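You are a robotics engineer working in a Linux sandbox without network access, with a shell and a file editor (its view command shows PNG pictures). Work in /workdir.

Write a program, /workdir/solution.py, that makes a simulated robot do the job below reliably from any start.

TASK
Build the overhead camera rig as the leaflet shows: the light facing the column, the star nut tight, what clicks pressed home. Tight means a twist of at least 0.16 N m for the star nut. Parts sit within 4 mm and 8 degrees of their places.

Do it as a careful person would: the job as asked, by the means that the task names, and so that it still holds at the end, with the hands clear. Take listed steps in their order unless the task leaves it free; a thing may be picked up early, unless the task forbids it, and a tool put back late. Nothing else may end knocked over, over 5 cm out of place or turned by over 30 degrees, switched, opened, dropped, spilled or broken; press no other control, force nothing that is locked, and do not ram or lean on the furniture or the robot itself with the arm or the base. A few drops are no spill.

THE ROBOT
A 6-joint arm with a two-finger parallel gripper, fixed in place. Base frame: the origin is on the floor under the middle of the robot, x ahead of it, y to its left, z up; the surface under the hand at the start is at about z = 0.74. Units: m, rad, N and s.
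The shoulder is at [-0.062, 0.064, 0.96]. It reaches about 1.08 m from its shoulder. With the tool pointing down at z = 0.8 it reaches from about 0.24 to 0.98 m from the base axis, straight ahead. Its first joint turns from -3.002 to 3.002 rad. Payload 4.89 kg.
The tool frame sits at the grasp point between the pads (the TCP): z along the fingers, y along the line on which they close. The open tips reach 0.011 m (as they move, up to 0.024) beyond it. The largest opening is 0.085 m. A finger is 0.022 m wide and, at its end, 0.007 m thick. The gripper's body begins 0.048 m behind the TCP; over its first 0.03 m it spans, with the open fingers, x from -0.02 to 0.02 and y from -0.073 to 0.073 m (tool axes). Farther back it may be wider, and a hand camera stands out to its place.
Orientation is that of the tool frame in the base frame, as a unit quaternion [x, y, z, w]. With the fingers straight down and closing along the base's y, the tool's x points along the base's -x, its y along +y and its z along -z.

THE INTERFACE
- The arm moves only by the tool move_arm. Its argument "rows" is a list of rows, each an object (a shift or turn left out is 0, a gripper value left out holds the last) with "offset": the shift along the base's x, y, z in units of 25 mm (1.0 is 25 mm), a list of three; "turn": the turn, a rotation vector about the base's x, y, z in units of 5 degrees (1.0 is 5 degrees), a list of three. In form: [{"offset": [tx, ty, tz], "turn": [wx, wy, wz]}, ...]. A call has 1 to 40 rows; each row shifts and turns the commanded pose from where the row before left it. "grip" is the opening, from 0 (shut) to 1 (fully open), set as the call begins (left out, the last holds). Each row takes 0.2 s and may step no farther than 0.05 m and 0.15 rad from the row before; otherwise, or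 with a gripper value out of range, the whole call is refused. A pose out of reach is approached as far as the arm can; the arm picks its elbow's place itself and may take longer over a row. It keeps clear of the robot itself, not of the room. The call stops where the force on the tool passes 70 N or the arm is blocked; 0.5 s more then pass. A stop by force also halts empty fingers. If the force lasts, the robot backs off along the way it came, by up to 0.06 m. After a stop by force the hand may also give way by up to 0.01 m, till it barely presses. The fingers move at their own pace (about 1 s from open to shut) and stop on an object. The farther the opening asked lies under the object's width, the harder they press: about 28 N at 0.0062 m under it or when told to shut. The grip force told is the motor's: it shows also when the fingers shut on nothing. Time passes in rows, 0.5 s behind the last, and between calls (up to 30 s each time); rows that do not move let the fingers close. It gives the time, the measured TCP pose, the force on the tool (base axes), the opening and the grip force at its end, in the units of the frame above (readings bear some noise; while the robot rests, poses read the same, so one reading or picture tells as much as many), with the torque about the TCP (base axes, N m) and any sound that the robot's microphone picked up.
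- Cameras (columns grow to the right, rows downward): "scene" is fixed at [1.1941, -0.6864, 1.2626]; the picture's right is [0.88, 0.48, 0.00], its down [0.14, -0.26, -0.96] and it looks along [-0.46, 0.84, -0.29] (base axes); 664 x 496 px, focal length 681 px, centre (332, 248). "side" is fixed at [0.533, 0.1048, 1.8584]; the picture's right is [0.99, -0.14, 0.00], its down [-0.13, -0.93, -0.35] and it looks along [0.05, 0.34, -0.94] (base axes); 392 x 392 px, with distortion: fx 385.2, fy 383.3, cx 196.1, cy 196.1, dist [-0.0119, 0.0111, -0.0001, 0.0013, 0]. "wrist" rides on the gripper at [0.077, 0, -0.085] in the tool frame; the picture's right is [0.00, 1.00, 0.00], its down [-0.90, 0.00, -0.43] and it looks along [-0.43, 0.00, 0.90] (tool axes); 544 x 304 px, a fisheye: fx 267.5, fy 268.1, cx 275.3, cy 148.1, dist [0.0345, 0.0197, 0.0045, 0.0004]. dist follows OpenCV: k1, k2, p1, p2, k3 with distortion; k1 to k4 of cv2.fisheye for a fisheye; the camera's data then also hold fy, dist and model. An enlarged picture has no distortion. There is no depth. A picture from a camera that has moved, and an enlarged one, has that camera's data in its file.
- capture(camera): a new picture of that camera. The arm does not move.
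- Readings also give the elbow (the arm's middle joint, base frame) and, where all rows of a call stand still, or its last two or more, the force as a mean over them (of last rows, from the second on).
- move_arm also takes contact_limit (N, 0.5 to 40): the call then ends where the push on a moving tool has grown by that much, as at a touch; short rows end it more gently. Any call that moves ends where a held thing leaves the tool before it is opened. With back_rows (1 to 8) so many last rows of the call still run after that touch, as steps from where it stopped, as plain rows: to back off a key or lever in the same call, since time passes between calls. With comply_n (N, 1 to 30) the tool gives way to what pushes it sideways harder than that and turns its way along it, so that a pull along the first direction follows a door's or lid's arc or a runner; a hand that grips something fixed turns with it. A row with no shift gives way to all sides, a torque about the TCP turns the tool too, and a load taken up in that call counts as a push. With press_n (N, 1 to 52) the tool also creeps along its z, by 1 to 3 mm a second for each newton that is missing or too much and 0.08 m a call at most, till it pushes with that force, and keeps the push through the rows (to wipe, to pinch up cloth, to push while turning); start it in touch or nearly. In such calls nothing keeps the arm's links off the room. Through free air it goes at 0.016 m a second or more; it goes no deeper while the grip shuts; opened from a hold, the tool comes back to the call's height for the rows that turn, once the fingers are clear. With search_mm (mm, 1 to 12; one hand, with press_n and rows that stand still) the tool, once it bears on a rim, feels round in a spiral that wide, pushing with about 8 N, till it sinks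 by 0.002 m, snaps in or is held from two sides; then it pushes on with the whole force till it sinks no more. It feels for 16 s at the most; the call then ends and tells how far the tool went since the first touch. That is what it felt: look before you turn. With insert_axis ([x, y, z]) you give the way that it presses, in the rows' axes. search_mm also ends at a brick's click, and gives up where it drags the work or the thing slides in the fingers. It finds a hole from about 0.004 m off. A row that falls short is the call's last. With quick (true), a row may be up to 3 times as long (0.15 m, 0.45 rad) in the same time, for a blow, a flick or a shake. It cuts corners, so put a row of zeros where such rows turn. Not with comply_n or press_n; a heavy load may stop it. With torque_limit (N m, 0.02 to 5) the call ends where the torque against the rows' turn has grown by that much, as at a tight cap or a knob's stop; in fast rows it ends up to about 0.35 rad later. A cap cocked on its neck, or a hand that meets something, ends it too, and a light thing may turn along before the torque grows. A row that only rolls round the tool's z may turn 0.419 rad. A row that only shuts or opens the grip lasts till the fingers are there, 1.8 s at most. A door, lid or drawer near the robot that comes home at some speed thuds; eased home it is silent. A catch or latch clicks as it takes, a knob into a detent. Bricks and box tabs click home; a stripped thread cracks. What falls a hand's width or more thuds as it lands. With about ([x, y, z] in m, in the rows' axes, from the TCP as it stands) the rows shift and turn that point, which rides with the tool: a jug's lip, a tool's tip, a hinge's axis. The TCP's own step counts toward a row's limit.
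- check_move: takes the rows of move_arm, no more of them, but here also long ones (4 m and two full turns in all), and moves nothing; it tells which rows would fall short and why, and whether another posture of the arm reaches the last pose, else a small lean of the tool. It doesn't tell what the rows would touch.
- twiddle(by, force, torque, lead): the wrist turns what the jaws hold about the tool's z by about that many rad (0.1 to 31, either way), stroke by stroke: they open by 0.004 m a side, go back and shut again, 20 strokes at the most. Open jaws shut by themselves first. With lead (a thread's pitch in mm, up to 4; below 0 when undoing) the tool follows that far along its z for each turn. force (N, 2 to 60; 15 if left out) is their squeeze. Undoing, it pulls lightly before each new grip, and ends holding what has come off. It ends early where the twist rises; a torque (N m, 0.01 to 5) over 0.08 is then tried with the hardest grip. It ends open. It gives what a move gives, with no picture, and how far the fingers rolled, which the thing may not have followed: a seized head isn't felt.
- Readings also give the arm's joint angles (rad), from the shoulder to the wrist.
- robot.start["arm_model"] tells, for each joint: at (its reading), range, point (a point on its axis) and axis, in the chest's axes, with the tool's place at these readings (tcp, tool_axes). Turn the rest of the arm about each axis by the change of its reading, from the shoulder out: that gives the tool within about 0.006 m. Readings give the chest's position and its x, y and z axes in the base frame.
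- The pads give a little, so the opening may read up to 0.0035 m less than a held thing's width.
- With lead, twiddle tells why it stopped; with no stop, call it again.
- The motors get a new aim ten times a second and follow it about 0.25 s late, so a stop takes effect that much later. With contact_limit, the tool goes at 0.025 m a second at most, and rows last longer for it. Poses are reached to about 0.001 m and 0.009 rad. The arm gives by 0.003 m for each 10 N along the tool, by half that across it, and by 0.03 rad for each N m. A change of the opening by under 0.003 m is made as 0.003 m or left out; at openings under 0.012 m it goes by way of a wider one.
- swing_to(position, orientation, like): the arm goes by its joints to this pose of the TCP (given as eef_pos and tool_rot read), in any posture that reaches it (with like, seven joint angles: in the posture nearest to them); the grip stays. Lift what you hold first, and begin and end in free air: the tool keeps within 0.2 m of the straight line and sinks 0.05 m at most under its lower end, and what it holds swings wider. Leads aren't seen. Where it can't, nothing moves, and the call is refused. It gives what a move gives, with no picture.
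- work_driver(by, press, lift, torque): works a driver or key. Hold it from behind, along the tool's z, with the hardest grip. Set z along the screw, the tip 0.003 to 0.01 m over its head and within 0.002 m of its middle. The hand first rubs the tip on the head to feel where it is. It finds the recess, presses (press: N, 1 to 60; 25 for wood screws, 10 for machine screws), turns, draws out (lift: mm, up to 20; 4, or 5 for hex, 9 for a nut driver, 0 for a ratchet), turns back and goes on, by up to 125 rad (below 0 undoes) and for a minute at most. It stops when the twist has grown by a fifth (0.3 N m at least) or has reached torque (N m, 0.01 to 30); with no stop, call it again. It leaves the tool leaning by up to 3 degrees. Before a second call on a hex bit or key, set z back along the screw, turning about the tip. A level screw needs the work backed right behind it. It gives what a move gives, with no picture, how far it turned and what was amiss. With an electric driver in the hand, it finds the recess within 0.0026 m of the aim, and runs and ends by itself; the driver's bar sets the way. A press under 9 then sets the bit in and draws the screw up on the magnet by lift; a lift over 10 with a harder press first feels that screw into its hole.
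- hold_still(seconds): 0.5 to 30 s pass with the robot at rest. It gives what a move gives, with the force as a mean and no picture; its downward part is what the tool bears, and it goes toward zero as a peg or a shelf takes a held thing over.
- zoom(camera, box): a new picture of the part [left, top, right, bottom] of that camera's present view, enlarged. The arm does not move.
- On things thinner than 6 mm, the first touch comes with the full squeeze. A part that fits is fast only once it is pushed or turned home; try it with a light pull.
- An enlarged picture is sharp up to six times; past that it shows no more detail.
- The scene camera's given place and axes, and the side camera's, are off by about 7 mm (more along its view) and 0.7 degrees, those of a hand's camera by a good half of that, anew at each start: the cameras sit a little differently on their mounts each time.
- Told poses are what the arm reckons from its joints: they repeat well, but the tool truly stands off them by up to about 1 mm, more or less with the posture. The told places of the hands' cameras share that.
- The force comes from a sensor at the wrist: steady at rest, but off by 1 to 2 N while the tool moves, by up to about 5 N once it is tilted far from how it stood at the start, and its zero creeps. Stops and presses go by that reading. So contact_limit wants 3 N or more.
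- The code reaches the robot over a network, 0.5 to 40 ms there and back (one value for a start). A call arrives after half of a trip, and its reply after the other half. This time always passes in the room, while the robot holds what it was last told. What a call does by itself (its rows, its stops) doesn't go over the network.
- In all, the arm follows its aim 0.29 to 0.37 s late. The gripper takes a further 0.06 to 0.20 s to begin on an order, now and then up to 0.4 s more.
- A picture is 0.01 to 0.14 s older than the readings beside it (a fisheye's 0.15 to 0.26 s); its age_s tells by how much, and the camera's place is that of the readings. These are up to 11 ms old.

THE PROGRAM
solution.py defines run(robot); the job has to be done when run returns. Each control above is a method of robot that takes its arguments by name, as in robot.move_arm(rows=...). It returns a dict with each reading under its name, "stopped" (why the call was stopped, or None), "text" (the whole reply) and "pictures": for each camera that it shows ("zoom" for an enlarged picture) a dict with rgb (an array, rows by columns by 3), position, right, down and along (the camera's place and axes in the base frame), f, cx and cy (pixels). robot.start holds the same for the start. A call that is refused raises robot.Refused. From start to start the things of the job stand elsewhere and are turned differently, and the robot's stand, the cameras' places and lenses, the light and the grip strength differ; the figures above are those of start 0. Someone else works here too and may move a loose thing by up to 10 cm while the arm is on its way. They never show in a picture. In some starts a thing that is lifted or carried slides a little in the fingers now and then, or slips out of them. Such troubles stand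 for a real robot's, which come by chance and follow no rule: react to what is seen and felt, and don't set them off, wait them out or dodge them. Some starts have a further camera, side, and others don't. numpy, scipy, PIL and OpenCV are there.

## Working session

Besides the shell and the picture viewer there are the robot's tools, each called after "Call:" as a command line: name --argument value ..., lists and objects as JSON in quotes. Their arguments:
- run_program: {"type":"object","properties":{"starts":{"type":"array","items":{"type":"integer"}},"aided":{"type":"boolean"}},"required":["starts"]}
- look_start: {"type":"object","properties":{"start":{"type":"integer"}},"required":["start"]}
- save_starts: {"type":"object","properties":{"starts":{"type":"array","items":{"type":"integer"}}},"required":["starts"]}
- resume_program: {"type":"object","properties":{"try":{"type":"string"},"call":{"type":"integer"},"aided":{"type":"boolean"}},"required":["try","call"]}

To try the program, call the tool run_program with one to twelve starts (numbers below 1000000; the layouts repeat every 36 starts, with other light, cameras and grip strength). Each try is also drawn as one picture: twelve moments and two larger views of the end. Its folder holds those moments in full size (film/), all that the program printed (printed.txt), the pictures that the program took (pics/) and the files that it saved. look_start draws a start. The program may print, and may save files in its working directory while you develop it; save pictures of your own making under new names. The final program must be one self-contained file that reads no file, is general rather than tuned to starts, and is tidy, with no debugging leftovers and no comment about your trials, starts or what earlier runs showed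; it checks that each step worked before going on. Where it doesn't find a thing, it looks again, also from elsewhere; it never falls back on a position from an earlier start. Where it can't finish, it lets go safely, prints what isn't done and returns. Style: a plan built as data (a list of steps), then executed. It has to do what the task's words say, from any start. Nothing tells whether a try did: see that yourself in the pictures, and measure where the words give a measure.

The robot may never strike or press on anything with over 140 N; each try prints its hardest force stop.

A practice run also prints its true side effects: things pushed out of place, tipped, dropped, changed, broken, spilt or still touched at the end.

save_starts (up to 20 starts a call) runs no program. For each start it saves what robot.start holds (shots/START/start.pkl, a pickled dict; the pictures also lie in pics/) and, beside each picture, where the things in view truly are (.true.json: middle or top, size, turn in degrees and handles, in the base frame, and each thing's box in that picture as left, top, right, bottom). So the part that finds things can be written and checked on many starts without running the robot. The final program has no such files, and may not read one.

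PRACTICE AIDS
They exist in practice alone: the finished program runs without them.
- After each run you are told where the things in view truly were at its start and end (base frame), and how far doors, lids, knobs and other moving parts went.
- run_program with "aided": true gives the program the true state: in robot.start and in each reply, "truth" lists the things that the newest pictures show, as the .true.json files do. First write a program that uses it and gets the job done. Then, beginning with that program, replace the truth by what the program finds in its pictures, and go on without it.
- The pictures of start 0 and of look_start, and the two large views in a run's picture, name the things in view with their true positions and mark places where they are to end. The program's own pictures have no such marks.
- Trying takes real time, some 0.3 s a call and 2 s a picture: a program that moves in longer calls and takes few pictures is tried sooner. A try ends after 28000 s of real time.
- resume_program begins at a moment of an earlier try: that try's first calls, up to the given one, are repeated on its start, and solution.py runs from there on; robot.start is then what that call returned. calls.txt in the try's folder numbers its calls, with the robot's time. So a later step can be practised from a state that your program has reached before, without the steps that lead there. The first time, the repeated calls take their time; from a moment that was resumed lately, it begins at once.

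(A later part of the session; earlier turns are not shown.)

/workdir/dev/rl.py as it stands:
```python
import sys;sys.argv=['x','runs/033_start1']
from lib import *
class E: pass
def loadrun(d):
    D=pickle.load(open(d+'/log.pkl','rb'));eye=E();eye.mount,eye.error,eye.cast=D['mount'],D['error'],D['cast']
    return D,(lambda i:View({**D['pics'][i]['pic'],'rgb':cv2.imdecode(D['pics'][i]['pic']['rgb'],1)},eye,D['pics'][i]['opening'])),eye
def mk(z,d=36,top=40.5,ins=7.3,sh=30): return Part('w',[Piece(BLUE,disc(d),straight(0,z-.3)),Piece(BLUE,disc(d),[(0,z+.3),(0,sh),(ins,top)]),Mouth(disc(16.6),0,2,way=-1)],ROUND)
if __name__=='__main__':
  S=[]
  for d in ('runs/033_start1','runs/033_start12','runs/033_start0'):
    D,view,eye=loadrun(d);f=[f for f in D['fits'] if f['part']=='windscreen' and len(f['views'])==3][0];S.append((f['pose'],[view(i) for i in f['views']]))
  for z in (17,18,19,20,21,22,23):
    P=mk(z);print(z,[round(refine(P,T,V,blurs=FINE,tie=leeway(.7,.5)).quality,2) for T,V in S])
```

```bash
cd /workdir; sed -n 30,75p runs/036_start19/log.txt | cut -c1-260; sed -n 45,56p runs/036_start19/calls.txt | cut -c1-400; grep -n "STAND = " -A14 dev/d_parts.py
```

```text
 139.2    #56 move_arm {'rows': 1, 'grip': 1.0} [512.9 474.9 823.2] F [ 0.5  0.1 -0.6] M [-0.01, 0.06, -0.01] w 0.0853 0.0  
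 148.1   fit 9 stand [15, 16] q=0.14 n=427 moved [ 1.56  0.83 -0.03] [-0.02  0.    0.12] at [573.29 402.8  761.97] tilt 0.0
 148.1   fit 10 stand [15, 16] q=0.75 n=409 moved [ 0.03 -0.08  0.31] [-0.03 -0.05 -0.  ] at [587.36 416.84 762.31] tilt 0.1
 148.1   fit 11 stand [15, 16] q=0.45 n=420 moved [-0.66  0.63 -0.01] [-0.01 -0.01 -0.01] at [570.12 432.46 761.99] tilt 0.0
 148.1    shift [   5.5 -113.9] 3.0 -> [   5.5 -143.9] -11.0 []
 148.1 > take stand #62
 155.9    #63 move_arm {'rows': 1, 'grip': 0.598} [522.5 484.  906.4] F [0.7 0.2 0.5] M [-0.03, 0.09, -0.01] w 0.0512 0.2  
 163.7   fit 12 stand [17] q=0.72 n=179 moved [-0.55 -0.34  0.86] [-0.19  0.03  0.04] at [586.8  416.49 763.17] tilt 0.2
 163.7   fit 13 stand [17] q=0.72 n=179 moved [-0.01  0.    0.03] [-0.03 -0.01 -0.01] at [586.8  416.5  763.19] tilt 0.3
 164.7    #68 move_arm {'rows': 1} [516.5 481.  816.1] F [-0.1  0.2  0.5] M [-0.02, -0.02, 0.01] w 0.0512 0.1  
 167.2    #69 move_arm {'rows': 9, 'contact_limit': 6} [516.9 479.9 783.4] F [0.  0.  0.4] M [0.02, -0.01, 0.0] w 0.0512 0.1  
 168.7    #70 move_arm {'rows': 1, 'grip': 0.0} [515.7 480.6 783.6] F [-3.1  0.6  4.2] M [-0.18, 0.4, -0.03] w 0.0369 34.7  
 174.4    #71 move_arm {'rows': 25, 'contact_limit': 35} [513.5 477.9 783. ] F [-0.6  9.1 -0.1] M [0.52, 0.03, 1.88] w 0.0412 34.5  
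 175.6    #72 move_arm {'rows': 1, 'grip': 0.599} [514.2 474.5 782.1] F [0.1 0.6 0.3] M [-0.07, 0.02, 0.0] w 0.0508 0.0  
 177.1    #73 move_arm {'rows': 4} [513.6 473.7 822.2] F [ 0.2  0.3 -0.1] M [-0.04, 0.01, -0.01] w 0.0508 0.0  
 177.1 > measure_stand  #73
 178.6    #74 move_arm {'rows': 1, 'grip': 1.0} [513.7 473.8 822.3] F [ 0.3  0.3 -0.2] M [-0.04, 0.03, -0.01] w 0.0849 0.1  
 187.5   fit 14 stand [18, 19] q=0.13 n=437 moved [ 1.15  0.4  -0.03] [ 0.01  0.02 -0.32] at [573.13 402.68 761.97] tilt 0.0
 187.5   fit 15 stand [18, 19] q=0.75 n=412 moved [ 0.01 -0.05  0.23] [-0.02 -0.05 -0.  ] at [587.38 416.86 762.23] tilt 0.1
 187.5   fit 16 stand [18, 19] q=0.75 n=412 moved [ 6.31 -5.84  0.23] [-0.02 -0.05 -0.29] at [587.38 416.86 762.23] tilt 0.1
 187.5    shift [   5.5  -113.87] 3.0 -> [   5.5  -143.87] -11.0 []
 187.5 > take stand #80
 196.2    #81 move_arm {'rows': 1, 'grip': 0.598} [523.1 483.8 907.4] F [0.5 0.1 0.1] M [-0.02, 0.07, -0.01] w 0.0508 0.0  
 202.1   fit 17 stand [20] q=0.72 n=177 moved [-0.36 -0.31  0.91] [-0.2   0.03  0.05] at [587.02 416.56 763.14] tilt 0.2
 202.1   fit 18 stand [20] q=0.71 n=177 moved [-0.   -0.01  0.02] [-0.01 -0.   -0.  ] at [587.02 416.55 763.16] tilt 0.2
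 203.2    #85 move_arm {'rows': 1} [516.8 480.8 816.1] F [0.2 0.2 0.3] M [-0.03, 0.02, 0.0] w 0.0508 0.0  
 205.7    #86 move_arm {'rows': 9, 'contact_limit': 6} [516.6 480.6 783.5] F [0.4 0.5 0. ] M [-0.08, 0.05, 0.01] w 0.0508 0.1  
 207.2    #87 move_arm {'rows': 1, 'grip': 0.0} [516.1 481.  783.5] F [-2.8  1.4  0.9] M [0.18, 0.36, 0.16] w 0.0369 34.5  
 212.9    #88 move_arm {'rows': 25, 'contact_limit': 35} [513.8 478.  782.6] F [ 2.9 11.2  0.1] M [0.58, 0.09, 1.73] w 0.0415 35.1  
 214.3    #89 move_arm {'rows': 1, 'grip': 0.599} [513.4 474.7 782.8] F [-0.1  0.9 -0.5] M [-0.13, -0.02, 0.0] w 0.0512 0.1  
 215.8    #90 move_arm {'rows': 4} [513.1 474.6 822.2] F [-0.5  0.3 -0.6] M [-0.03, -0.08, -0.01] w 0.0512 0.0  
 215.8 > measure_stand  #90
 217.3    #91 move_arm {'rows': 1, 'grip': 1.0} [513.1 474.6 822.3] F [-0.4  0.2 -0.8] M [0.0, -0.08, -0.01] w 0.0853 0.1  
 226.2   fit 19 stand [21, 22] q=0.13 n=437 moved [ 1.69  1.08 -0.02] [-0.01  0.01  0.08] at [572.9  402.3  761.98] tilt 0.0
 226.2   fit 20 stand [21, 22] q=0.75 n=409 moved [ 0.04 -0.09  0.31] [-0.03 -0.05  0.  ] at [587.37 416.76 762.31] tilt 0.1
 226.2   fit 21 stand [21, 22] q=0.75 n=409 moved [ 2.44 -2.25  0.31] [-0.03 -0.05 -0.02] at [587.37 416.76 762.31] tilt 0.1
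 226.2    shift [   5.56 -113.95] 3.0 -> [   5.56 -143.95] -11.0 []
 226.2 > take stand #97
 234.1    #98 move_arm {'rows': 1, 'grip': 0.598} [521.8 483.2 907.1] F [0.5 0.2 0.7] M [-0.02, 0.06, -0.01] w 0.0512 0.1  
 240.1   fit 22 stand [23] q=0.73 n=176 moved [-0.67 -0.46  0.86] [-0.22  0.02  0.03] at [586.69 416.3  763.18] tilt 0.3
 240.1   fit 23 stand [23] q=0.73 n=176 moved [0.   0.   0.02] [-0.02  0.   -0.  ] at [586.69 416.3  763.19] tilt 0.3
 241.1    #102 move_arm {'rows': 1} [516.6 481.  815.4] F [-0.5  0.1 -0.1] M [-0.01, -0.08, 0.0] w 0.0512 0.0  
 243.4    #103 move_arm {'rows': 8, 'contact_limit': 6} [516.6 480.5 783.7] F [0.1 0.2 0.2] M [-0.03, 0.01, 0.0] w 0.0512 0.0  
 244.9    #104 move_arm {'rows': 1, 'grip': 0.0} [516.  480.7 783.5] F [-3.   1.   0.8] M [0.21, 0.13, -0.09] w 0.0369 34.6  
 251.0    #105 move_arm {'rows': 25, 'contact_limit': 35} [513.7 477.9 783.1] F [-0.7 11.3 -0.4] M [-0.58, -0.05, 1.5] w 0.0415 35.1  
 252.3    #106 move_arm {'rows': 1, 'grip': 0.599} [513.6 474.9 782.6] F [0.5 0.8 0.3] M [-0.11, 0.06, -0.01] w 0.0512 0.1  
45 112.3 s zoom
46 120.8 s move_arm
47 123.2 s move_arm
48 124.2 s hold_still
49 124.2 s zoom
50 125.2 s move_arm
51 127.7 s move_arm
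52 129.3 s move_arm
53 135.0 s move_arm
54 136.1 s move_arm
55 137.6 s move_arm
56 139.2 s move_arm
141:STAND = Part('stand', [Piece(SLATE, oblong(260, 180), straight(0, 18, 0.6, 0.6)),
142-                       Line(oblong(95.5, 71.5), [(-0.85, 18), (0.85, 18)], (25, 0))]
143-             + socket(BLACK, oblong(36.8, 36.8), oblong(22.7, 22.7), 18, 44, 2, (-95, 0))
144-             + socket(BLACK, oblong(28.8, 28.8), oblong(14.7, 14.7), 18, 34, 2, (95, 55)),
145-             holds=[(at, axis, width) for at, width in (((-95, 0, 35), 36.8), ((95, 55, 29), 28.8)) for axis in (X, Y)], spacing=2)
146-BLACK_COLUMN = Part('black column', [Piece(BLACK, oblong(22, 22), straight(0, 95)),
147-                                     Piece(METAL, oblong(15, 15), straight(95, 116, 0, 2))],
148-                    4, (UPRIGHT, ON_SIDE), [(76 * Z, X, 22), (58 * Z, X, 22)])
149-SILVER_COLUMN = Part('silver column', [Piece(METAL, oblong(22, 22), straight(0, 65)), Mouth(oblong(15.7, 15.7), 0, 2, way=-1),
150-                                       Piece(METAL, oblong(15, 15), straight(65, 85, 0, 2)),
151-                                       Piece(METAL, disc(5.7), straight(85, 100, 0, 1))],
152-                     4, (UPRIGHT, ON_SIDE), [(48 * Z, X, 22), (34 * Z, X, 22)])
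153-BOOM = Part('boom', [Piece(RED, oblong(32, 32), straight(0, 19.6)), Mouth(oblong(15.8, 15.8), 20),
154-                     Piece(RED, oblong(70, 24), straight(0, 13.6), (-51, 0)),
155-                     Piece(RED, oblong(72, 24), straight(0, 13.6), (52, 0)),
```

```bash
cd /workdir; cat dev/log.py | sed -n 1,119p | cut -c1-220; for d in runs/03[3-6]_*; do if grep -q "   shift" $d/log.txt 2>/dev/null; then echo $d; grep "   shift \[\|'contact_limit': 35" $d/log.txt | cut -c1-170 | sed 's/  */ /g'; fi; done
```

```text
_sw=[0];_LOG=[];_PICS=[];_FITS=[];_T=[0];_TRUTH={}
def _say(*a): _LOG.append(f'{_T[0]:6.1f} '+' '.join(str(x) for x in a))
np.set_printoptions(precision=2,suppress=True,linewidth=200)
_fu=Scout.follow_up
def _follow(self,base,views):
    g=self.bench.poses[base];_quiet[0]+=1
    try: r=_fu(self,base,views)
    finally: _quiet[0]-=1
    T=self.bench.poses[base];f=refine(base,T,views,self.bench.hiders(base),FINE[-1:],leeway(.01,.01))
    _say('   follow',base.name,r,(base.middle(T)-base.middle(g))/MM);return r
Scout.follow_up=_follow
class _Rb:
    def __init__(s,r): s.r=r;s.Refused=r.Refused;s.start=r.start;s.n=0
    def __getattr__(s,k):
        def f(**a):
            try: r=getattr(s.r,k)(**a)
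            except s.r.Refused as e: _say('   REFUSED',k,str(e)[:200],_B[0].hand.q,np.delete(a.get('like',[0]*7),2));raise
            s.n+=1;_T[0]=r.get('time_s',_T[0])
            for t in r.get('truth') or []: _TRUTH[t['name']]=t
            extra=[l for l in r.get('text','').split('\n') if l.split(':')[0] not in('time_s','eef_pos','tool_rot','wrist_force','mean force','ft_torque','width','gripper_force','joint angles','elbow','chest position','c
            if k=='zoom' and 'heard' in r['text']: _say('   zoom heard')
            extra=[l for l in extra if not l.startswith('stops so far')]
            if k not in('zoom','capture') and (extra or r['stopped'] or (k not in('swing_to','hold_still') and not _sw[0])):
                _say(f'   #{s.n}',k,{x:(np.round(v,3).tolist() if x!='rows' else len(v)) for x,v in a.items() if x not in('like','orientation','position','insert_axis')},np.array(r['eef_pos'])*1000,'F',np.array(r['wrist_
            return r
        return f
_view_init=View.__init__
def _vi(self,picture,eye,opening):
    _view_init(self,picture,eye,opening);self.id=len(_PICS)
    _PICS.append(dict(pic={**picture,'rgb':cv2.imencode('.png',picture['rgb'])[1]},opening=opening,t=_T[0],truth=dict(_TRUTH)))
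View.__init__=_vi
_refine=refine;_quiet=[0]
def refine(part,guess,views,hiders=Solids(),*a,**k):
    f=_refine(part,guess,views,hiders,*a,**k)
    if not _quiet[0]:
        d=f.pose@inv(guess)
        _say('  fit',len(_FITS),part.name,[v.id for v in views],f'q={f.quality:.2f} n={f.shown:.0f} moved',(part.middle(f.pose)-part.middle(guess))/MM,np.degrees(rotvec(d[:3,:3])),'at',part.middle(f.pose)/MM,f'tilt {np.d
        _FITS.append(dict(part=part.name,guess=guess,pose=f.pose,views=[v.id for v in views],q=f.quality,hiders=(hiders.poses,hiders.halves,hiders.rounds),error=views[0].eye.error))
    return f
def _hush(fn):
    def g(*a,**k):
        _quiet[0]+=1
        try: return fn(*a,**k)
        finally: _quiet[0]-=1
    return g
search=_hush(search);sift=_hush(sift);calibrate=_hush(calibrate)
def _trace(cls,name):
    fn=getattr(cls,name)
    def g(self,*a,**k):
        x=a[0] if a else None;x=getattr(x,'part',x)
        _say('>',name,getattr(x,'name',''),f'#{_R[0].n}')
        try: r=fn(self,*a,**k)
        except Setback as e: _say('! Setback in',name,e);raise
        if name in('sits','measure_seat'): _say('  ',name,r,*([np.array(self.misfit(a[0],self.bench.poses[a[0].part]))*(1e3,1e3,57.3,57.3)] if name=='sits' else []))
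        elif name=='identify': _say('   poses',{p.name[:4]:(p.middle(T)/MM).round().astype(int).tolist() for p,T in self.poses.items()})
        elif name in('lower','press'): _say('   height',round(self.height(a[0])/MM,1),self.hand.clicks,self.hand.pops)
        return r
    setattr(cls,name,g)
for _n in 'free_early drag leave take set_down line_up lower press tamp secure screw set_aside clear_for advance review'.split(): _trace(Builder,_n)
for _n in 'explore look_around locate measure_stand measure_seat sits'.split(): _trace(Scout,_n)
_pt=plan_transfer
def plan_transfer(hand,bench,part,*a,**k):
    r=_pt(hand,bench,part,*a,**k)
    _say('   transfer',part.name,round(r.cost,2),'w',r.width,'z',r.hold[:3,2],'at',r.hold[:3,3]/MM,'stop',None if r.stopover is None else ((inv(bench.table)@r.stopover)[:3,3]/MM,r.stopover[2,:3]));return r
_ps=plan_shift
def plan_shift(hand,bench,u):
    r=_ps(hand,bench,u)
    if r: d=inv(bench.table)@r[0];e=inv(bench.table)@bench.poses[STAND];_say('   shift',e[:2,3]/MM,np.degrees(np.arctan2(e[1,0],e[0,0])).round(),'->',d[:2,3]/MM,np.degrees(np.arctan2(d[1,0],d[0,0])).round(),[p.name for p
    return r
_lv=light_vote
def light_vote(*a): r=_lv(*a);_say('   light vote',round(r,2));return r
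_cl=Scout.check_load
def _check(self,*a):
    g=self.hand.load.grip;_quiet[0]+=1
    try: v=_cl(self,*a)
    finally: _quiet[0]-=1
    h=self.hand;refine(h.load.part,h.tool@h.load.grip,[v],self.bench.hiders(),FINE[-1:],leeway(.01,.01))
    _say('   load',round(h.pull,1),'N moved',(h.load.part.middle(h.load.grip)-h.load.part.middle(g))/MM,np.degrees(rotvec(h.load.grip[:3,:3]@g[:3,:3].T)));return v
Scout.check_load=_check
_trace(Bench,'identify')
_swing=Hand.swing
def _sg(self,q):
    _sw[0]=1
    try: r=_swing(self,q)
    finally: _sw[0]=0
    if not r: _say('   SHORT',self.q,q)
    return r
Hand.swing=_sg
_run=run;_R=[];_B=[]
_binit=Builder.__init__
def _bi(self,robot): _B.append(self);_binit(self,robot)
Builder.__init__=_bi
_STATES=[];_STATE=None
_PARTS={p.name:p for p in LOOSE+BOARDS+[STAND]}
_pr=Builder.proceed
def _proceed(b):
    h=b.hand;st=b.__dict__.get('_restore',1) and _STATE
    if st:
        b._restore=0;P=_PARTS;b.bench.table=st['table'];b.bench.poses={P[k]:T for k,T in st['poses'].items()};b.bench.rig=[P[k] for k in st['rig']];b.fast={P[k] for k in st['fast']}
        b.planned_for=st['planned'];h.load=st['load'] and Load(P[st['load'][0]],*st['load'][1:]);h.clicks,h.pops=st['clicks'];h.eye.mount,h.eye.error,h.eye.cast=st['eye'];h.rest();h.idle=st['idle'];h.rng.bit_generator.st
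    _STATES.append(dict(call=_R[0].n,t=_T[0],table=b.bench.table,poses={p.name:T for p,T in b.bench.poses.items()},rig=[p.name for p in b.bench.rig],fast=[p.name for p in b.fast],planned=b.planned_for,
        load=h.load and (h.load.part.name,*h.load[1:]),clicks=(h.clicks,h.pops),eye=(h.eye.mount,h.eye.error,h.eye.cast),idle=h.idle,rng=h.rng.bit_generator.state,q=h.q,width=h.width,
        start={**_R[0].start,'pictures':{k:{**p,'rgb':p['rgb'].shape} for k,p in _R[0].start['pictures'].items()}}))
    _say('= state',len(_STATES)-1,'call',_R[0].n)
    return _pr(b)
Builder.proceed=_proceed
def run(robot):
    import traceback
    _R.append(_Rb(robot))
    if _STATE:
        s=_STATE['start'];_R[0].start={**s,'pictures':{k:{**p,'rgb':np.full(p['rgb'],128,np.uint8)} for k,p in s['pictures'].items()}}
    try: _run(_R[0])
    except SystemExit: pass
    except Exception: print(traceback.format_exc()[-900:])
    finally:
        b=_B[0];open('log.txt','w').write('\n'.join(_LOG)+'\n')
        pickle.dump(dict(states=_STATES,pics=_PICS,fits=_FITS,mount=b.hand.eye.mount,error=b.hand.eye.error,cast=b.hand.eye.cast,table=b.bench.table,poses={p.name:T for p,T in b.bench.poses.items()},start={k:v for k,v in
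        print('cpu',round(time.process_time()))
runs/033_start0
 89.2 shift [ -10.49 -102.54] -8.0 -> [ -10.49 -147.54] -8.0 []
 109.8 #57 move_arm {'rows': 25, 'contact_limit': 35} [565. 553.7 787.7] F [ 8.8 10.4 -0.5] M [0.52, 0.23, 1.13] w 0.0389 27.6 
 120.4 shift [ -9.56 -130.17] -2.0 -> [ -9.56 -160.17] -2.0 []
 139.2 #74 move_arm {'rows': 25, 'contact_limit': 35} [553.6 538.4 782.9] F [ 7.6 9.6 -0.5] M [0.02, -0.11, 0.85] w 0.038 28.4 
runs/033_start1
 81.7 shift [ 13.34 -129.7 ] -5.0 -> [ 13.34 -129.7 ] -19.0 []
 101.7 #53 move_arm {'rows': 25, 'contact_limit': 35} [640.5 590.1 787.4] F [-3.7 -2.4 -0.5] M [-0.32, 0.25, 0.92] w 0.0392 37.1 
runs/033_start7
 78.2 shift [ 21.53 -155.62] -82.0 -> [ 21.53 -215.62] -82.0 []
 102.5 #52 move_arm {'rows': 25, 'contact_limit': 35} [479.9 405. 783.2] F [ 8.7 10.1 -0.7] M [-0.14, -0.1, -0.92] w 0.0288 40.6 
runs/034_start0
 106.6 shift [ -11.15 -101.36] -8.0 -> [ -11.15 -146.36] -8.0 []
 129.4 #55 move_arm {'rows': 25, 'contact_limit': 35} [565. 554. 788.1] F [ 7.3 10.7 -0.4] M [0.5, 0.08, 0.95] w 0.0389 27.8 
 142.5 shift [ -10.21 -128.46] -1.0 -> [ -10.21 -158.46] -1.0 []
 162.7 #72 move_arm {'rows': 25, 'contact_limit': 35} [552.8 538.3 783.2] F [ 7.1 9.7 -0.2] M [0.06, -0.09, 0.78] w 0.038 27.9 
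 175.8 shift [ -8.62 -144.22] 3.0 -> [ -8.62 -174.22] 3.0 []
 195.2 #89 move_arm {'rows': 25, 'contact_limit': 35} [538. 520.5 783.6] F [ 7.7 10.3 -0.1] M [0.25, -0.09, 0.86] w 0.038 27.9 
runs/034_start1
 139.6 shift [ -16.37 -128.93] -5.0 -> [ 8.63 -128.93] -19.0 []
 160.4 #70 move_arm {'rows': 25, 'contact_limit': 35} [636.2 597.1 787.5] F [-6.9 7.5 -0.1] M [0.36, 0.02, 1.15] w 0.0376 37.2 
runs/034_start12
 100.7 shift [ -0.85 -112.6 ] 5.0 -> [ -0.85 -172.6 ] 5.0 []
 127.4 #54 move_arm {'rows': 25, 'contact_limit': 35} [ 374.7 -399.4 783.1] F [10.8 -9.1 -0.3] M [-0.14, 0.05, 1.33] w 0.038 44.0 
runs/034_start16
 110.0 shift [ 7.15 -123.49] -0.0 -> [ 7.15 -123.49] -14.0 []
 133.5 #54 move_arm {'rows': 25, 'contact_limit': 35} [492.5 525.3 787. ] F [-2.9 -0.4 -1.6] M [-0.06, 0.07, 1.16] w 0.0388 35.6 
 146.4 shift [ 8.31 -113.11] -7.0 -> [ 8.31 -143.11] -7.0 []
 165.5 #71 move_arm {'rows': 25, 'contact_limit': 35} [473.7 508.7 787.2] F [ 6.7 10.6 -1.1] M [-0.11, -0.14, 0.91] w 0.0376 35.6 
 178.2 shift [ 7.02 -129.77] -3.0 -> [ 7.02 -129.77] -17.0 []
 198.3 #88 move_arm {'rows': 25, 'contact_limit': 35} [492. 523.5 786.5] F [-3.3 -0.9 -1.5] M [0.18, -0.08, 1.11] w 0.0388 35.6 
 211.7 shift [ 8.5 -119.62] -10.0 -> [ 8.5 -134.62] -10.0 []
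 233.1 #106 move_arm {'rows': 25, 'contact_limit': 35} [485.3 517.9 784.2] F [7.2 8.8 0. ] M [0.29, -0.14, 0.65] w 0.0368 35.9 
 356.0 shift [ 10.4 -89.2] -8.0 -> [ 35.4 -149.2] -8.0 []
 383.1 #182 move_arm {'rows': 25, 'contact_limit': 35} [641.5 365.9 784.4] F [ 0.1 15.8 0.5] M [0.51, -0.42, -0.85] w 0.0324 35.2 
runs/034_start3
 102.8 shift [ -5.06 -125.73] 4.0 -> [ -5.06 -140.73] -10.0 []
 126.4 #55 move_arm {'rows': 25, 'contact_limit': 35} [503.5 556.4 782.7] F [-4.8 -3.1 -0.5] M [-0.06, 0.12, 0.81] w 0.042 23.1 
 139.8 shift [ -5.78 -124.88] 3.0 -> [ -5.78 -139.88] -11.0 []
 159.7 #72 move_arm {'rows': 25, 'contact_limit': 35} [505.2 557.6 782.8] F [-3.9 -1.9 0.5] M [-0.15, 0.05, 0.81] w 0.042 22.8 
 172.8 shift [ -4.98 -123.98] 2.0 -> [ -4.98 -138.98] -12.0 []
 192.7 #89 move_arm {'rows': 25, 'contact_limit': 35} [507.7 559. 782.6] F [-3.1 -1.9 -0.4] M [-0.12, 0.16, 1.09] w 0.0416 23.3 
 205.6 shift [ -4.51 -122.33] 1.0 -> [ -4.51 -122.33] -13.0 []
 224.5 #106 move_arm {'rows': 25, 'contact_limit': 35} [518.8 570.7 787.5] F [-4.4 -2.2 -0.7] M [-0.1, 0.27, 0.7] w 0.04 22.7 
 238.5 shift [ -5. -113.27] -4.0 -> [ -5. -113.27] -18.0 []
 258.1 #123 move_arm {'rows': 25, 'contact_limit': 35} [532.1 582.1 786.6] F [-3.8 -3.9 -0.9] M [0.24, 0.29, 0.76] w 0.0396 22.3 
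 353.8 shift [ -4.11 -104.35] -10.0 -> [ -4.11 -134.35] -10.0 []
 377.9 #192 move_arm {'rows': 25, 'contact_limit': 35} [504.7 559. 784.3] F [ 5.6 13.7 -0.6] M [-0.08, 0.05, 0.86] w 0.038 22.7 
 391.6 shift [ -5.21 -121.07] -5.0 -> [ -5.21 -151.07] -5.0 []
 414.0 #210 move_arm {'rows': 25, 'contact_limit': 35} [486.9 541.3 783.8] F [ 7.5 12.8 -0.6] M [-0.33, 0.05, 0.68] w 0.038 23.0 
 428.4 shift [ -5.89 -137.04] -0.0 -> [ -5.89 -137.04] -14.0 []
 453.1 #228 move_arm {'rows': 25, 'contact_limit': 35} [505.5 559.5 783.8] F [-1.4 0.2 -0.4] M [-0.06, 0.11, 0.91] w 0.0404 22.7 
 470.2 shift [ -5.08 -127.27] -6.0 -> [ -5.08 -142.27] -6.0 []
 493.5 #249 move_arm {'rows': 25, 'contact_limit': 35} [494.8 550.2 783.4] F [ 8. 12. -0.6] M [-0.32, -0.14, 0.53] w 0.0369 22.2 
 507.5 shift [ -6.14 -132.75] -5.0 -> [ -6.14 -147.75] -5.0 []
 531.5 #268 move_arm {'rows': 25, 'contact_limit': 35} [487.9 545.1 784.3] F [ 8.8 11.1 -0.4] M [-0.16, -0.1, 0.58] w 0.0369 23.3 
runs/034_start7
 99.3 shift [ 21.48 -156.88] -82.0 -> [ 21.48 -216.88] -82.0 []
 122.3 #51 move_arm {'rows': 25, 'contact_limit': 35} [546.6 584.4 785.1] F [10. 12.9 -0.8] M [-0.28, 0.24, 0.27] w 0.0367 40.5 
runs/035_start10
 76.5 shift [ 19.76 -122.28] 4.0 -> [ 19.76 -152.28] -10.0 []
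 125.6 #54 move_arm {'rows': 25, 'contact_limit': 35} [515.5 461.2 782.2] F [3.4 8.9 0.2] M [0.22, -0.02, 0.78] w 0.0419 25.8 
 141.6 shift [ 19.12 -121.75] 4.0 -> [ 19.12 -151.75] -10.0 []
 173.4 #71 move_arm {'rows': 25, 'contact_limit': 35} [515.6 461.2 782.2] F [3.6 7.9 0.3] M [0.18, 0.04, 0.8] w 0.0425 26.0 
 189.2 shift [ 19.17 -121.89] 4.0 -> [ 19.17 -151.89] -10.0 []
 216.9 #88 move_arm {'rows': 25, 'contact_limit': 35} [516.5 462. 782.4] F [4.2 9.2 0. ] M [-0.06, 0.06, 1.31] w 0.0419 25.7 
 231.9 shift [ 19.12 -121.6 ] 4.0 -> [ 19.12 -151.6 ] -10.0 []
 262.7 #105 move_arm {'rows': 25, 'contact_limit': 35} [516.3 462.1 782.4] F [ 4.5 3.3 -0.2] M [-0.07, -0.13, 1.18] w 0.0425 26.3 
1771.6 shift [ 18.94 -122.55] 4.0 -> [ 18.94 -182.55] 4.0 []
1802.3 #859 move_arm {'rows': 25, 'contact_limit': 35} [474.7 419.3 783.1] F [11.1 15.9 -2.9] M [-0.04, -0.39, 0.32] w 0.0389 26.1 
1818.3 shift [ 15.84 -151.56] 12.0 -> [ 15.84 -196.56] 12.0 []
1840.4 #877 move_arm {'rows': 25, 'contact_limit': 35} [454.7 400.8 784.1] F [14. 15.1 -3.1] M [0.08, -0.4, 0.67] w 0.0383 25.5 
runs/035_start15
 107.0 shift [ 1. -103.95] 6.0 -> [ 1. -148.95] -8.0 ['microphone', 'camera']
 250.5 #119 move_arm {'rows': 25, 'contact_limit': 35} [503.4 547.1 782.5] F [5. 8.8 0.1] M [0.2, -0.14, 0.88] w 0.0428 30.7 
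 262.7 shift [ -0.98 -114.8 ] 7.0 -> [ -0.98 -114.8 ] -21.0 []
 286.0 #136 move_arm {'rows': 25, 'contact_limit': 35} [538.5 578.2 785.6] F [-4.7 -4.6 -0.1] M [0.36, 0.29, 1.1] w 0.0418 31.6 
 298.2 shift [ 3.15 -97.73] -7.0 -> [ 3.15 -112.73] -21.0 []
 317.5 #153 move_arm {'rows': 25, 'contact_limit': 35} [540.9 578.6 786.6] F [-6.3 2.8 1.5] M [-0.01, 0.42, 1.45] w 0.0409 31.1 
 328.9 shift [ 4.65 -96.12] -9.0 -> [ 4.65 -141.12] -9.0 []
 347.4 #170 move_arm {'rows': 25, 'contact_limit': 35} [508.8 548.2 787.7] F [6.7 8.9 0.3] M [0.18, -0.03, 0.91] w 0.0387 30.7 
1517.5 shift [ 4.6 -125.47] -2.0 -> [ 4.6 -170.47] -2.0 ['light']
1595.8 #858 move_arm {'rows': 25, 'contact_limit': 35} [477.8 518.9 783.7] F [11.6 12.1 0.2] M [0.14, -0.23, 1.01] w 0.0384 31.0 
1611.0 shift [ 1.7 -148.1] 4.0 -> [ 1.7 -178.1] 4.0 []
1633.8 #876 move_arm {'rows': 25, 'contact_limit': 35} [466.4 508.8 784.2] F [12.2 11.3 1.1] M [0.16, 0.0, 1.02] w 0.0372 30.9 
runs/035_start2
 76.9 shift [ -22.92 -107.21] 5.0 -> [ -22.92 -152.21] -9.0 []
 113.3 #53 move_arm {'rows': 25, 'contact_limit': 35} [448.6 524.1 783.5] F [7.3 8.8 0.1] M [0.78, -0.23, 1.69] w 0.0413 38.7 
 127.6 shift [ -24.5 -123.56] 5.0 -> [ -24.5 -153.56] -9.0 []
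 156.9 #70 move_arm {'rows': 25, 'contact_limit': 35} [447.5 523.7 782.8] F [6.8 6.6 0.2] M [0.19, -0.03, 1.82] w 0.0413 39.1 
 170.9 shift [ -24.75 -125.89] 4.0 -> [ -24.75 -140.89] -10.0 []
 197.4 #87 move_arm {'rows': 25, 'contact_limit': 35} [454.2 531.4 782.7] F [-2.8 -0.8 -0.2] M [0.24, 0.02, 1.55] w 0.0408 38.6 
 212.4 shift [ -24.6 -123.76] 2.0 -> [ -24.6 -138.76] -12.0 []
 241.0 #104 move_arm {'rows': 25, 'contact_limit': 35} [458.1 535.1 783.6] F [-3.9 0.8 0.1] M [-0.17, -0.01, 1.64] w 0.0408 38.8 
runs/035_start5
 76.1 shift [ -49.05 -163.72] 96.0 -> [ -49.05 -163.72] 110.0 []
 108.8 #53 move_arm {'rows': 25, 'contact_limit': 35} [541.5 336.3 782. ] F [-5.9 1.2 0. ] M [-0.08, 0.02, -0.9] w 0.0396 25.9 
 123.5 shift [ -41.18 -161.2 ] 101.0 -> [ -41.18 -161.2 ] 115.0 []
 146.7 #70 move_arm {'rows': 25, 'contact_limit': 35} [557.2 329. 783.2] F [-6.7 0.1 0.3] M [0.56, 0.12, -0.79] w 0.0396 25.9 
 161.2 shift [ -32.65 -157.38] 106.0 -> [ -7.65 -172.38] 106.0 []
 183.0 #87 move_arm {'rows': 25, 'contact_limit': 35} [560.7 310.3 783. ] F [-4.4 15.3 1.3] M [0.28, -0.17, 0.76] w 0.0367 25.8 
runs/035_start6
 75.3 shift [ -24.75 -117.31] -3.0 -> [ -24.75 -117.31] -17.0 []
 106.2 #51 move_arm {'rows': 25, 'contact_limit': 35} [547.7 625.1 786.8] F [-4.6 -2.6 1.1] M [0.21, -0.04, 1.1] w 0.0394 34.9 
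 121.8 shift [ -23.47 -107.78] -9.0 -> [ -23.47 -122.78] -23.0 []
 180.2 shift [ 7.28 -110.87] -9.0 -> [ -17.72 -125.87] -23.0 []
 208.0 #100 move_arm {'rows': 25, 'contact_limit': 35} [559.7 615.4 787.5] F [ 5.8 -10.7 5. ] M [0.0, 0.11, 1.09] w 0.0394 34.8 
runs/035_start9
 77.8 shift [ 18.61 -98.86] -6.0 -> [ 18.61 -158.86] -6.0 []
 108.3 #53 move_arm {'rows': 25, 'contact_limit': 35} [574.3 521.9 787.5] F [ 8.1 9.6 -0.5] M [0.31, 0.08, 0.94] w 0.0397 28.9 
 122.4 shift [ 17.35 -136.53] 2.0 -> [ 17.35 -181.53] 2.0 []
 147.0 #70 move_arm {'rows': 25, 'contact_limit': 35} [550.8 497.6 783.3] F [ 8.1 7. -0.5] M [0.26, -0.12, 0.61] w 0.039 28.7 
 162.3 shift [ 16.06 -162.16] 10.0 -> [ 16.06 -192.16] 10.0 []
 186.2 #87 move_arm {'rows': 25, 'contact_limit': 35} [536. 480.5 783.5] F [ 8.8 8.8 -0.6] M [0.22, -0.01, 0.76] w 0.0381 28.6 
runs/036_start11
 111.1 shift [ 21.25 -113.83] -8.0 -> [ 21.25 -143.83] -8.0 []
 131.8 #52 move_arm {'rows': 25, 'contact_limit': 35} [518.8 534.7 786.9] F [7.4 9.4 0.1] M [0.15, -0.11, 0.82] w 0.0376 28.7 
 144.8 shift [ 20.58 -129.13] -3.0 -> [ 20.58 -129.13] -17.0 []
 166.3 #69 move_arm {'rows': 25, 'contact_limit': 35} [539.2 550. 786.5] F [-4.9 -2.7 0. ] M [0.19, 0.13, 1.15] w 0.0392 28.2 
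 179.3 shift [ 22.61 -119.03] -10.0 -> [ 22.61 -149.03] -10.0 []
 199.1 #86 move_arm {'rows': 25, 'contact_limit': 35} [519.2 532. 786.7] F [5.1 9. 0.1] M [-0.24, -0.29, 0.75] w 0.0376 28.8 
 211.9 shift [ 22.53 -134.06] -5.0 -> [ 22.53 -134.06] -19.0 []
 232.5 #103 move_arm {'rows': 25, 'contact_limit': 35} [542.8 547.4 781.9] F [-4.4 -3.2 0. ] M [0.33, -0.04, 1.01] w 0.0392 28.6 
runs/036_start12
 102.1 shift [ -0.75 -112.41] 5.0 -> [ -0.75 -187.41] 5.0 []
 129.9 #54 move_arm {'rows': 25, 'contact_limit': 35} [ 363.3 -388.8 783.5] F [ 8. -7.6 0.1] M [0.0, -0.13, 0.9] w 0.0384 43.6 
 143.5 shift [ -3.84 -169.57] 12.0 -> [ -3.84 -199.57] 12.0 []
 163.5 #71 move_arm {'rows': 25, 'contact_limit': 35} [ 347. -372.1 782.3] F [10.2 -9.4 1.1] M [-0.08, -0.19, 0.91] w 0.0372 43.7 
 177.6 shift [ -5.52 -187.43] 16.0 -> [ -5.52 -202.43] 16.0 []
 197.3 #88 move_arm {'rows': 25, 'contact_limit': 35} [ 340.7 -365.8 782.9] F [ 5.9 -10.2 -0.5] M [0.22, -0.63, 1.02] w 0.0368 43.1 
 211.2 shift [ -6.29 -194.29] 18.0 -> [ -6.29 -209.29] 18.0 []
 230.1 #105 move_arm {'rows': 25, 'contact_limit': 35} [ 333.2 -358. 783.1] F [ 5.8 -11.7 -0.7] M [0.0, -0.5, 0.71] w 0.0368 43.9 
runs/036_start17
 109.2 shift [ 2.89 -158.15] -126.0 -> [ 2.89 -188.15] -126.0 []
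 130.6 #58 move_arm {'rows': 25, 'contact_limit': 35} [ 310.8 -561. 786.6] F [ 5.6 -6.2 0.8] M [-0.42, -0.34, -0.75] w 0.037 31.0 
runs/036_start18
 100.4 shift [ -29.1 -156.4] 70.0 -> [ -29.1 -231.4] 70.0 []
 121.3 #52 move_arm {'rows': 25, 'contact_limit': 35} [432.5 427.6 784.4] F [12.5 9.9 -0.1] M [0.25, 0.25, 0.23] w 0.0367 26.7 
runs/036_start19
 112.3 shift [ 5.49 -113.95] 3.0 -> [ 5.49 -143.95] -11.0 []
 135.0 #53 move_arm {'rows': 25, 'contact_limit': 35} [513.7 478.2 782.4] F [ 4. 11.3 -0.4] M [0.14, -0.04, 1.97] w 0.0415 34.3 
 148.1 shift [ 5.5 -113.9] 3.0 -> [ 5.5 -143.9] -11.0 []
 174.4 #71 move_arm {'rows': 25, 'contact_limit': 35} [513.5 477.9 783. ] F [-0.6 9.1 -0.1] M [0.52, 0.03, 1.88] w 0.0412 34.5 
 187.5 shift [ 5.5 -113.87] 3.0 -> [ 5.5 -143.87] -11.0 []
 212.9 #88 move_arm {'rows': 25, 'contact_limit': 35} [513.8 478. 782.6] F [ 2.9 11.2 0.1] M [0.58, 0.09, 1.73] w 0.0415 35.1 
 226.2 shift [ 5.56 -113.95] 3.0 -> [ 5.56 -143.95] -11.0 []
 251.0 #105 move_arm {'rows': 25, 'contact_limit': 35} [513.7 477.9 783.1] F [-0.7 11.3 -0.4] M [-0.58, -0.05, 1.5] w 0.0415 35.1 
1414.7 shift [ 5.38 -114.58] 2.0 -> [ 5.38 -174.58] 2.0 []
1445.2 #737 move_arm {'rows': 25, 'contact_limit': 35} [473.4 436.6 784.4] F [13.8 14. 1. ] M [0.08, -0.25, 1.09] w 0.0384 34.8 
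1460.3 shift [ 3.84 -150.03] 9.0 -> [ 3.84 -195.03] 9.0 []
1482.2 #755 move_arm {'rows': 25, 'contact_limit': 35} [451. 413.4 784.3] F [14. 13.5 0.5] M [-0.13, -0.05, 1.19] w 0.0375 35.0 
runs/036_start2
 103.7 shift [ -22.91 -107.18] 5.0 -> [ -22.91 -152.18] -9.0 []
 131.8 #53 move_arm {'rows': 25, 'contact_limit': 35} [448.7 523.8 783.6] F [7.8 8.8 0.2] M [0.15, -0.1, 1.75] w 0.0413 38.3 
 143.7 shift [ -24.2 -123.8] 5.0 -> [ -24.2 -153.8] -9.0 []
 167.4 #70 move_arm {'rows': 25, 'contact_limit': 35} [448.4 523.6 783.1] F [6.8 8.5 1.6] M [0.17, 0.01, 1.71] w 0.0413 39.2 
 179.8 shift [ -24.11 -125.24] 4.0 -> [ -24.11 -140.24] -10.0 []
 200.7 #87 move_arm {'rows': 25, 'contact_limit': 35} [454.6 531.4 782.4] F [-3.4 -0.4 0.6] M [-0.29, -0.04, 1.53] w 0.0404 38.4 
 213.7 shift [ -24.11 -122.88] 2.0 -> [ -24.11 -137.88] -12.0 []
 235.9 #104 move_arm {'rows': 25, 'contact_limit': 35} [458.5 535.2 783.2] F [-1.9 1.7 -0.2] M [-0.24, -0.17, 1.59] w 0.0408 38.3 
runs/036_start4
 106.3 shift [ 6.15 -96.38] -3.0 -> [ 6.15 -126.38] -17.0 []
 128.0 #52 move_arm {'rows': 25, 'contact_limit': 35} [565.5 459.4 788.2] F [3.4 5.6 0.2] M [1.09, 0.25, 1.66] w 0.0404 41.7 
 140.8 shift [ 6.57 -102.88] -5.0 -> [ 6.57 -117.88] -19.0 []
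 161.7 #69 move_arm {'rows': 25, 'contact_limit': 35} [574.3 464.6 786.9] F [-2.2 3.4 0.7] M [0.73, 0.28, 1.75] w 0.0404 42.3 
 174.5 shift [ 8.06 -102.21] -8.0 -> [ 8.06 -147.21] -8.0 ['microphone']
 246.9 #113 move_arm {'rows': 25, 'contact_limit': 35} [542.1 435.9 788.3] F [ 7.8 10.2 0.2] M [0.21, -0.04, 1.19] w 0.038 41.9 
 260.2 shift [ 6.99 -132.82] -3.0 -> [ 6.99 -162.82] -3.0 ['microphone']
 326.9 #155 move_arm {'rows': 25, 'contact_limit': 35} [527.1 423.1 783.7] F [ 9.5 10.8 0.3] M [0.1, -0.21, 1.14] w 0.0372 41.9 
```

```bash
cd /workdir; cat dev/t5.py dev/off.py; cat dev/a_geo.py | sed -n 1,84p; cat dev/head.py; ls -d runs/*/log.pkl | sed 's/.*start//; s/\/.*//' | sort -n | uniq -c | tr '\n' ' '; ls runs | tr '\n' ' ' | cut -c1-1500
```

```text
from lib import *
class H(Hand):
    def __init__(s): s.arm=Arm(pickle.load(open('shots/0/start.pkl','rb')));s.q=np.array([.7,.3,1.6,1.8,1.57,0]);s.rng=np.random.default_rng(0);s.barred=[];s.load=None;s.width=.085
PART={p.name:p for p in LOOSE+BOARDS+[STAND]}
def load(d):
    if os.path.exists(d+'/poses.pkl'): table,P=pickle.load(open(d+'/poses.pkl','rb'));base=np.array([.06,0,.96])
    else: D=pickle.load(open(d+'/log.pkl','rb'));st=[s for s in D['states'] if 'stand' in s['poses']][0];table,P=st['table'],st['poses'];base=np.array([.06,0,.96])
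    bench=Bench(table,base);bench.poses={PART[n]:T for n,T in P.items()};return bench
class Sim(Builder):
    def __init__(s,bench):
        s.hand=H();s.bench=bench;s.out=[];s.setbacks=0;s.chances=dict.fromkeys(LOOSE,3)
    def xy(s,T): return (inv(s.bench.table)@T)[:2,3].round(3)/MM
    def set_aside(s,part,keep_out=Solids()):
        tr=plan_transfer(s.hand,s.bench,part,True,keep_out)
        if tr.cost==np.inf: return False
        s.bench.poses[part]=tr.stopover;s.out.append(f'ASIDE({part.name[:3]} {tr.cost:.1f} {s.xy(tr.stopover)})');return True
    def drag(s,part):
        try: tool,sh=plan_drag(s.hand,s.bench,part);s.out.append(f'DRAG({part.name[:3]} {(s.bench.table[:3,:3].T@sh/MM)[:2].round()} lean{np.degrees(angle_between(tool[:3,2],-Z)):.0f})');s.bench.poses[part]=shifted(s.bench.poses[part],sh);return True
        except TypeError: s.out.append(f'NODRAG({part.name[:3]})')
if __name__=='__main__':
  for d in sys.argv[1:]:
    bench=load(d);table=bench.table;S=Sim(bench);h=S.hand;out=S.out
    t=time.time();out.append(d[14:]);r=plan_shift(h,bench,0)
    if r:
        g=inv(table)@r[0];e=inv(table)@bench.poses[STAND];out.append(f'shift {(g-e)[:2,3].round(3)/MM} {np.degrees(rotvec(g[:3,:3]@e[:3,:3].T)[2]):.0f}')
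        for p in r[2]: S.set_aside(p,r[1])
        bench.move(STAND,r[0])
    for step in PLAN:
        S.think_ahead()
        out.append(step.part.name[:3])
        for k in range(4):
            tr=plan_transfer(h,bench,step.part);out.append(f'{tr.cost:.1f}')
            if tr.cost==np.inf: S.clear_for(step.part);continue
            if tr.stopover is None: break
            bench.poses[step.part]=tr.stopover;out.append('>')
        bench.poses[step.part]=bench.seat(step);bench.rig.append(step.part)
    print(' '.join(out),f'{time.time()-t:.0f}s',flush=True)
from rl import *
import types
def mk(d,k):
    D,view,eye=loadrun(d);st=D['states'][k]
    s=st['start'];s={**s,'pictures':{n:{**p,'rgb':np.full(p['rgb'],128,np.uint8)} for n,p in s['pictures'].items()}}
    h=Hand(types.SimpleNamespace(start=s));P={p.name:p for p in LOOSE+BOARDS+[STAND]}
    b=Bench(st['table'],h.arm.base);b.poses={P[k]:T for k,T in st['poses'].items()};b.rig=[P[k] for k in st['rig']]
    h.q=st['q'];h.tool=h.arm.tool(h.q);h.width=st['width'];h.eye.mount,h.eye.error,h.eye.cast=st['eye']
    return h,b,D,view
# ---------------------------------------------------------------- geometry

MM = 0.001
X, Y, Z = np.eye(3)


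def unit(v):
    v = np.asarray(v, float)
    return v / (np.linalg.norm(v, axis=-1, keepdims=True) + 1e-12)


def pose(rot=None, at=(0, 0, 0)):
    """4x4 transform(s) from rotation matrices and positions."""
    rot, at = np.eye(3) if rot is None else np.asarray(rot), np.asarray(at, float)
    T = np.zeros(np.broadcast_shapes(rot.shape[:-2], at.shape[:-1]) + (4, 4))
    T[..., :3, :3], T[..., :3, 3], T[..., 3, 3] = rot, at, 1
    return T


def spin(axis, angle):
    """Rotation matrix (or matrices) about an axis."""
    vec = np.asarray(angle, float)[..., None] * np.asarray(axis, float)
    size = np.linalg.norm(vec, axis=-1)[..., None, None]
    cross = np.cross(np.eye(3), vec[..., None, :])
    return np.eye(3) + np.sinc(size / np.pi) * cross + np.sinc(size / 2 / np.pi) ** 2 / 2 * cross @ cross


def turned(axis, degrees):
    return pose(spin(axis, np.radians(degrees)))


def shifted(T, offset):
    T = np.array(T)
    T[..., :3, 3] += offset
    return T


def inv(T):
    rot = np.swapaxes(T[..., :3, :3], -1, -2)
    return pose(rot, -np.einsum('...ij,...j->...i', rot, T[..., :3, 3]))


def carry(T, points):
    """Points (n, 3) through one transform, or through a stack of them."""
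    return points @ np.swapaxes(T[..., :3, :3], -1, -2) + T[..., None, :3, 3]


def rotvec(rot):
    return Rotation.from_matrix(rot).as_rotvec()


def nudged(T, step):
    """T moved by a small step (shift, turn) given in its own axes."""
    return T @ pose(Rotation.from_rotvec(step[3:]).as_matrix(), step[:3])


def apart(A, B):
    """Distance and angle between two poses."""
    return np.linalg.norm(A[:3, 3] - B[:3, 3]), np.linalg.norm(rotvec(A[:3, :3] @ B[:3, :3].T))


def steps_between(poses):
    """The shifts and turns that lead from each pose to the next."""
    return np.diff(poses[:, :3, 3], axis=0), rotvec(poses[1:, :3, :3] @ poses[:-1, :3, :3].transpose(0, 2, 1))


def frame(z, x_hint):
    """Rotation with the given z axis and its x axis as near the hint as it can be."""
    z = unit(z)
    x = unit(x_hint - z * np.sum(z * x_hint, axis=-1, keepdims=True))
    return np.stack(np.broadcast_arrays(x, np.cross(z, x), z), axis=-1)


def grid(xs, ys, zs):
    return np.stack(np.meshgrid(xs, ys, zs), axis=-1).reshape(-1, 3)


def ramp(values, low, high):
    return np.clip((values - low) / (high - low), 0, 1)


def angle_between(a, b):
    return np.arccos(np.clip(np.sum(unit(a) * unit(b), axis=-1), -1, 1))

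"""Builds the overhead camera rig: finds each part with the hand camera, seats it, and checks that it sits."""
import re
from collections import namedtuple
from copy import copy
from functools import cache, cached_property

import cv2
import numpy as np
from scipy.spatial.transform import Rotation


     10 0       5 1       7 2       4 3      10 4       4 5       2 6       5 7       2 8       1 9       1 10       1 11       6 12       2 13       2 14       2 15       3 16       2 17       3 18       1 19       1 48 002_start0 003_start6 004_start0 005_start4 006_start4 007_start18 007_start4 009_start0 009_start12 010_start1 010_start13 010_start14 010_start15 010_start16 010_start17 010_start18 010_start2 010_start3 010_start48 010_start5 010_start7 011_start0 011_start2 011_start4 012_start0 012_start4 013_start0 013_start4 014_start0 015_start0 016_start4 016_start5 016_start7 017_start0 017_start2 017_start4 018_start4 019_start4 020_start4 021_start4 022_start2 023_start4 024_start0 024_start2 024_start4 025_start0 026_start0 027_start0 027_start1 027_start12 027_start2 027_start3 027_start5 027_start6 027_start7 028_start0 029_start7 030_start7 031_start1 032_start12 033_start0 033_start1 033_start12 033_start16 033_start3 033_start7 034_start0 034_start1 034_start12 034_start16 034_start3 034_start7 035_start10 035_start11 035_start12 035_start13 035_start14 035_start15 035_start2 035_start4 035_start5 035_start6 035_start8 035_start9 036_start11 036_start12 036_start17 036_start18 036_start19 036_start2 036_start4 036_start8 
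```

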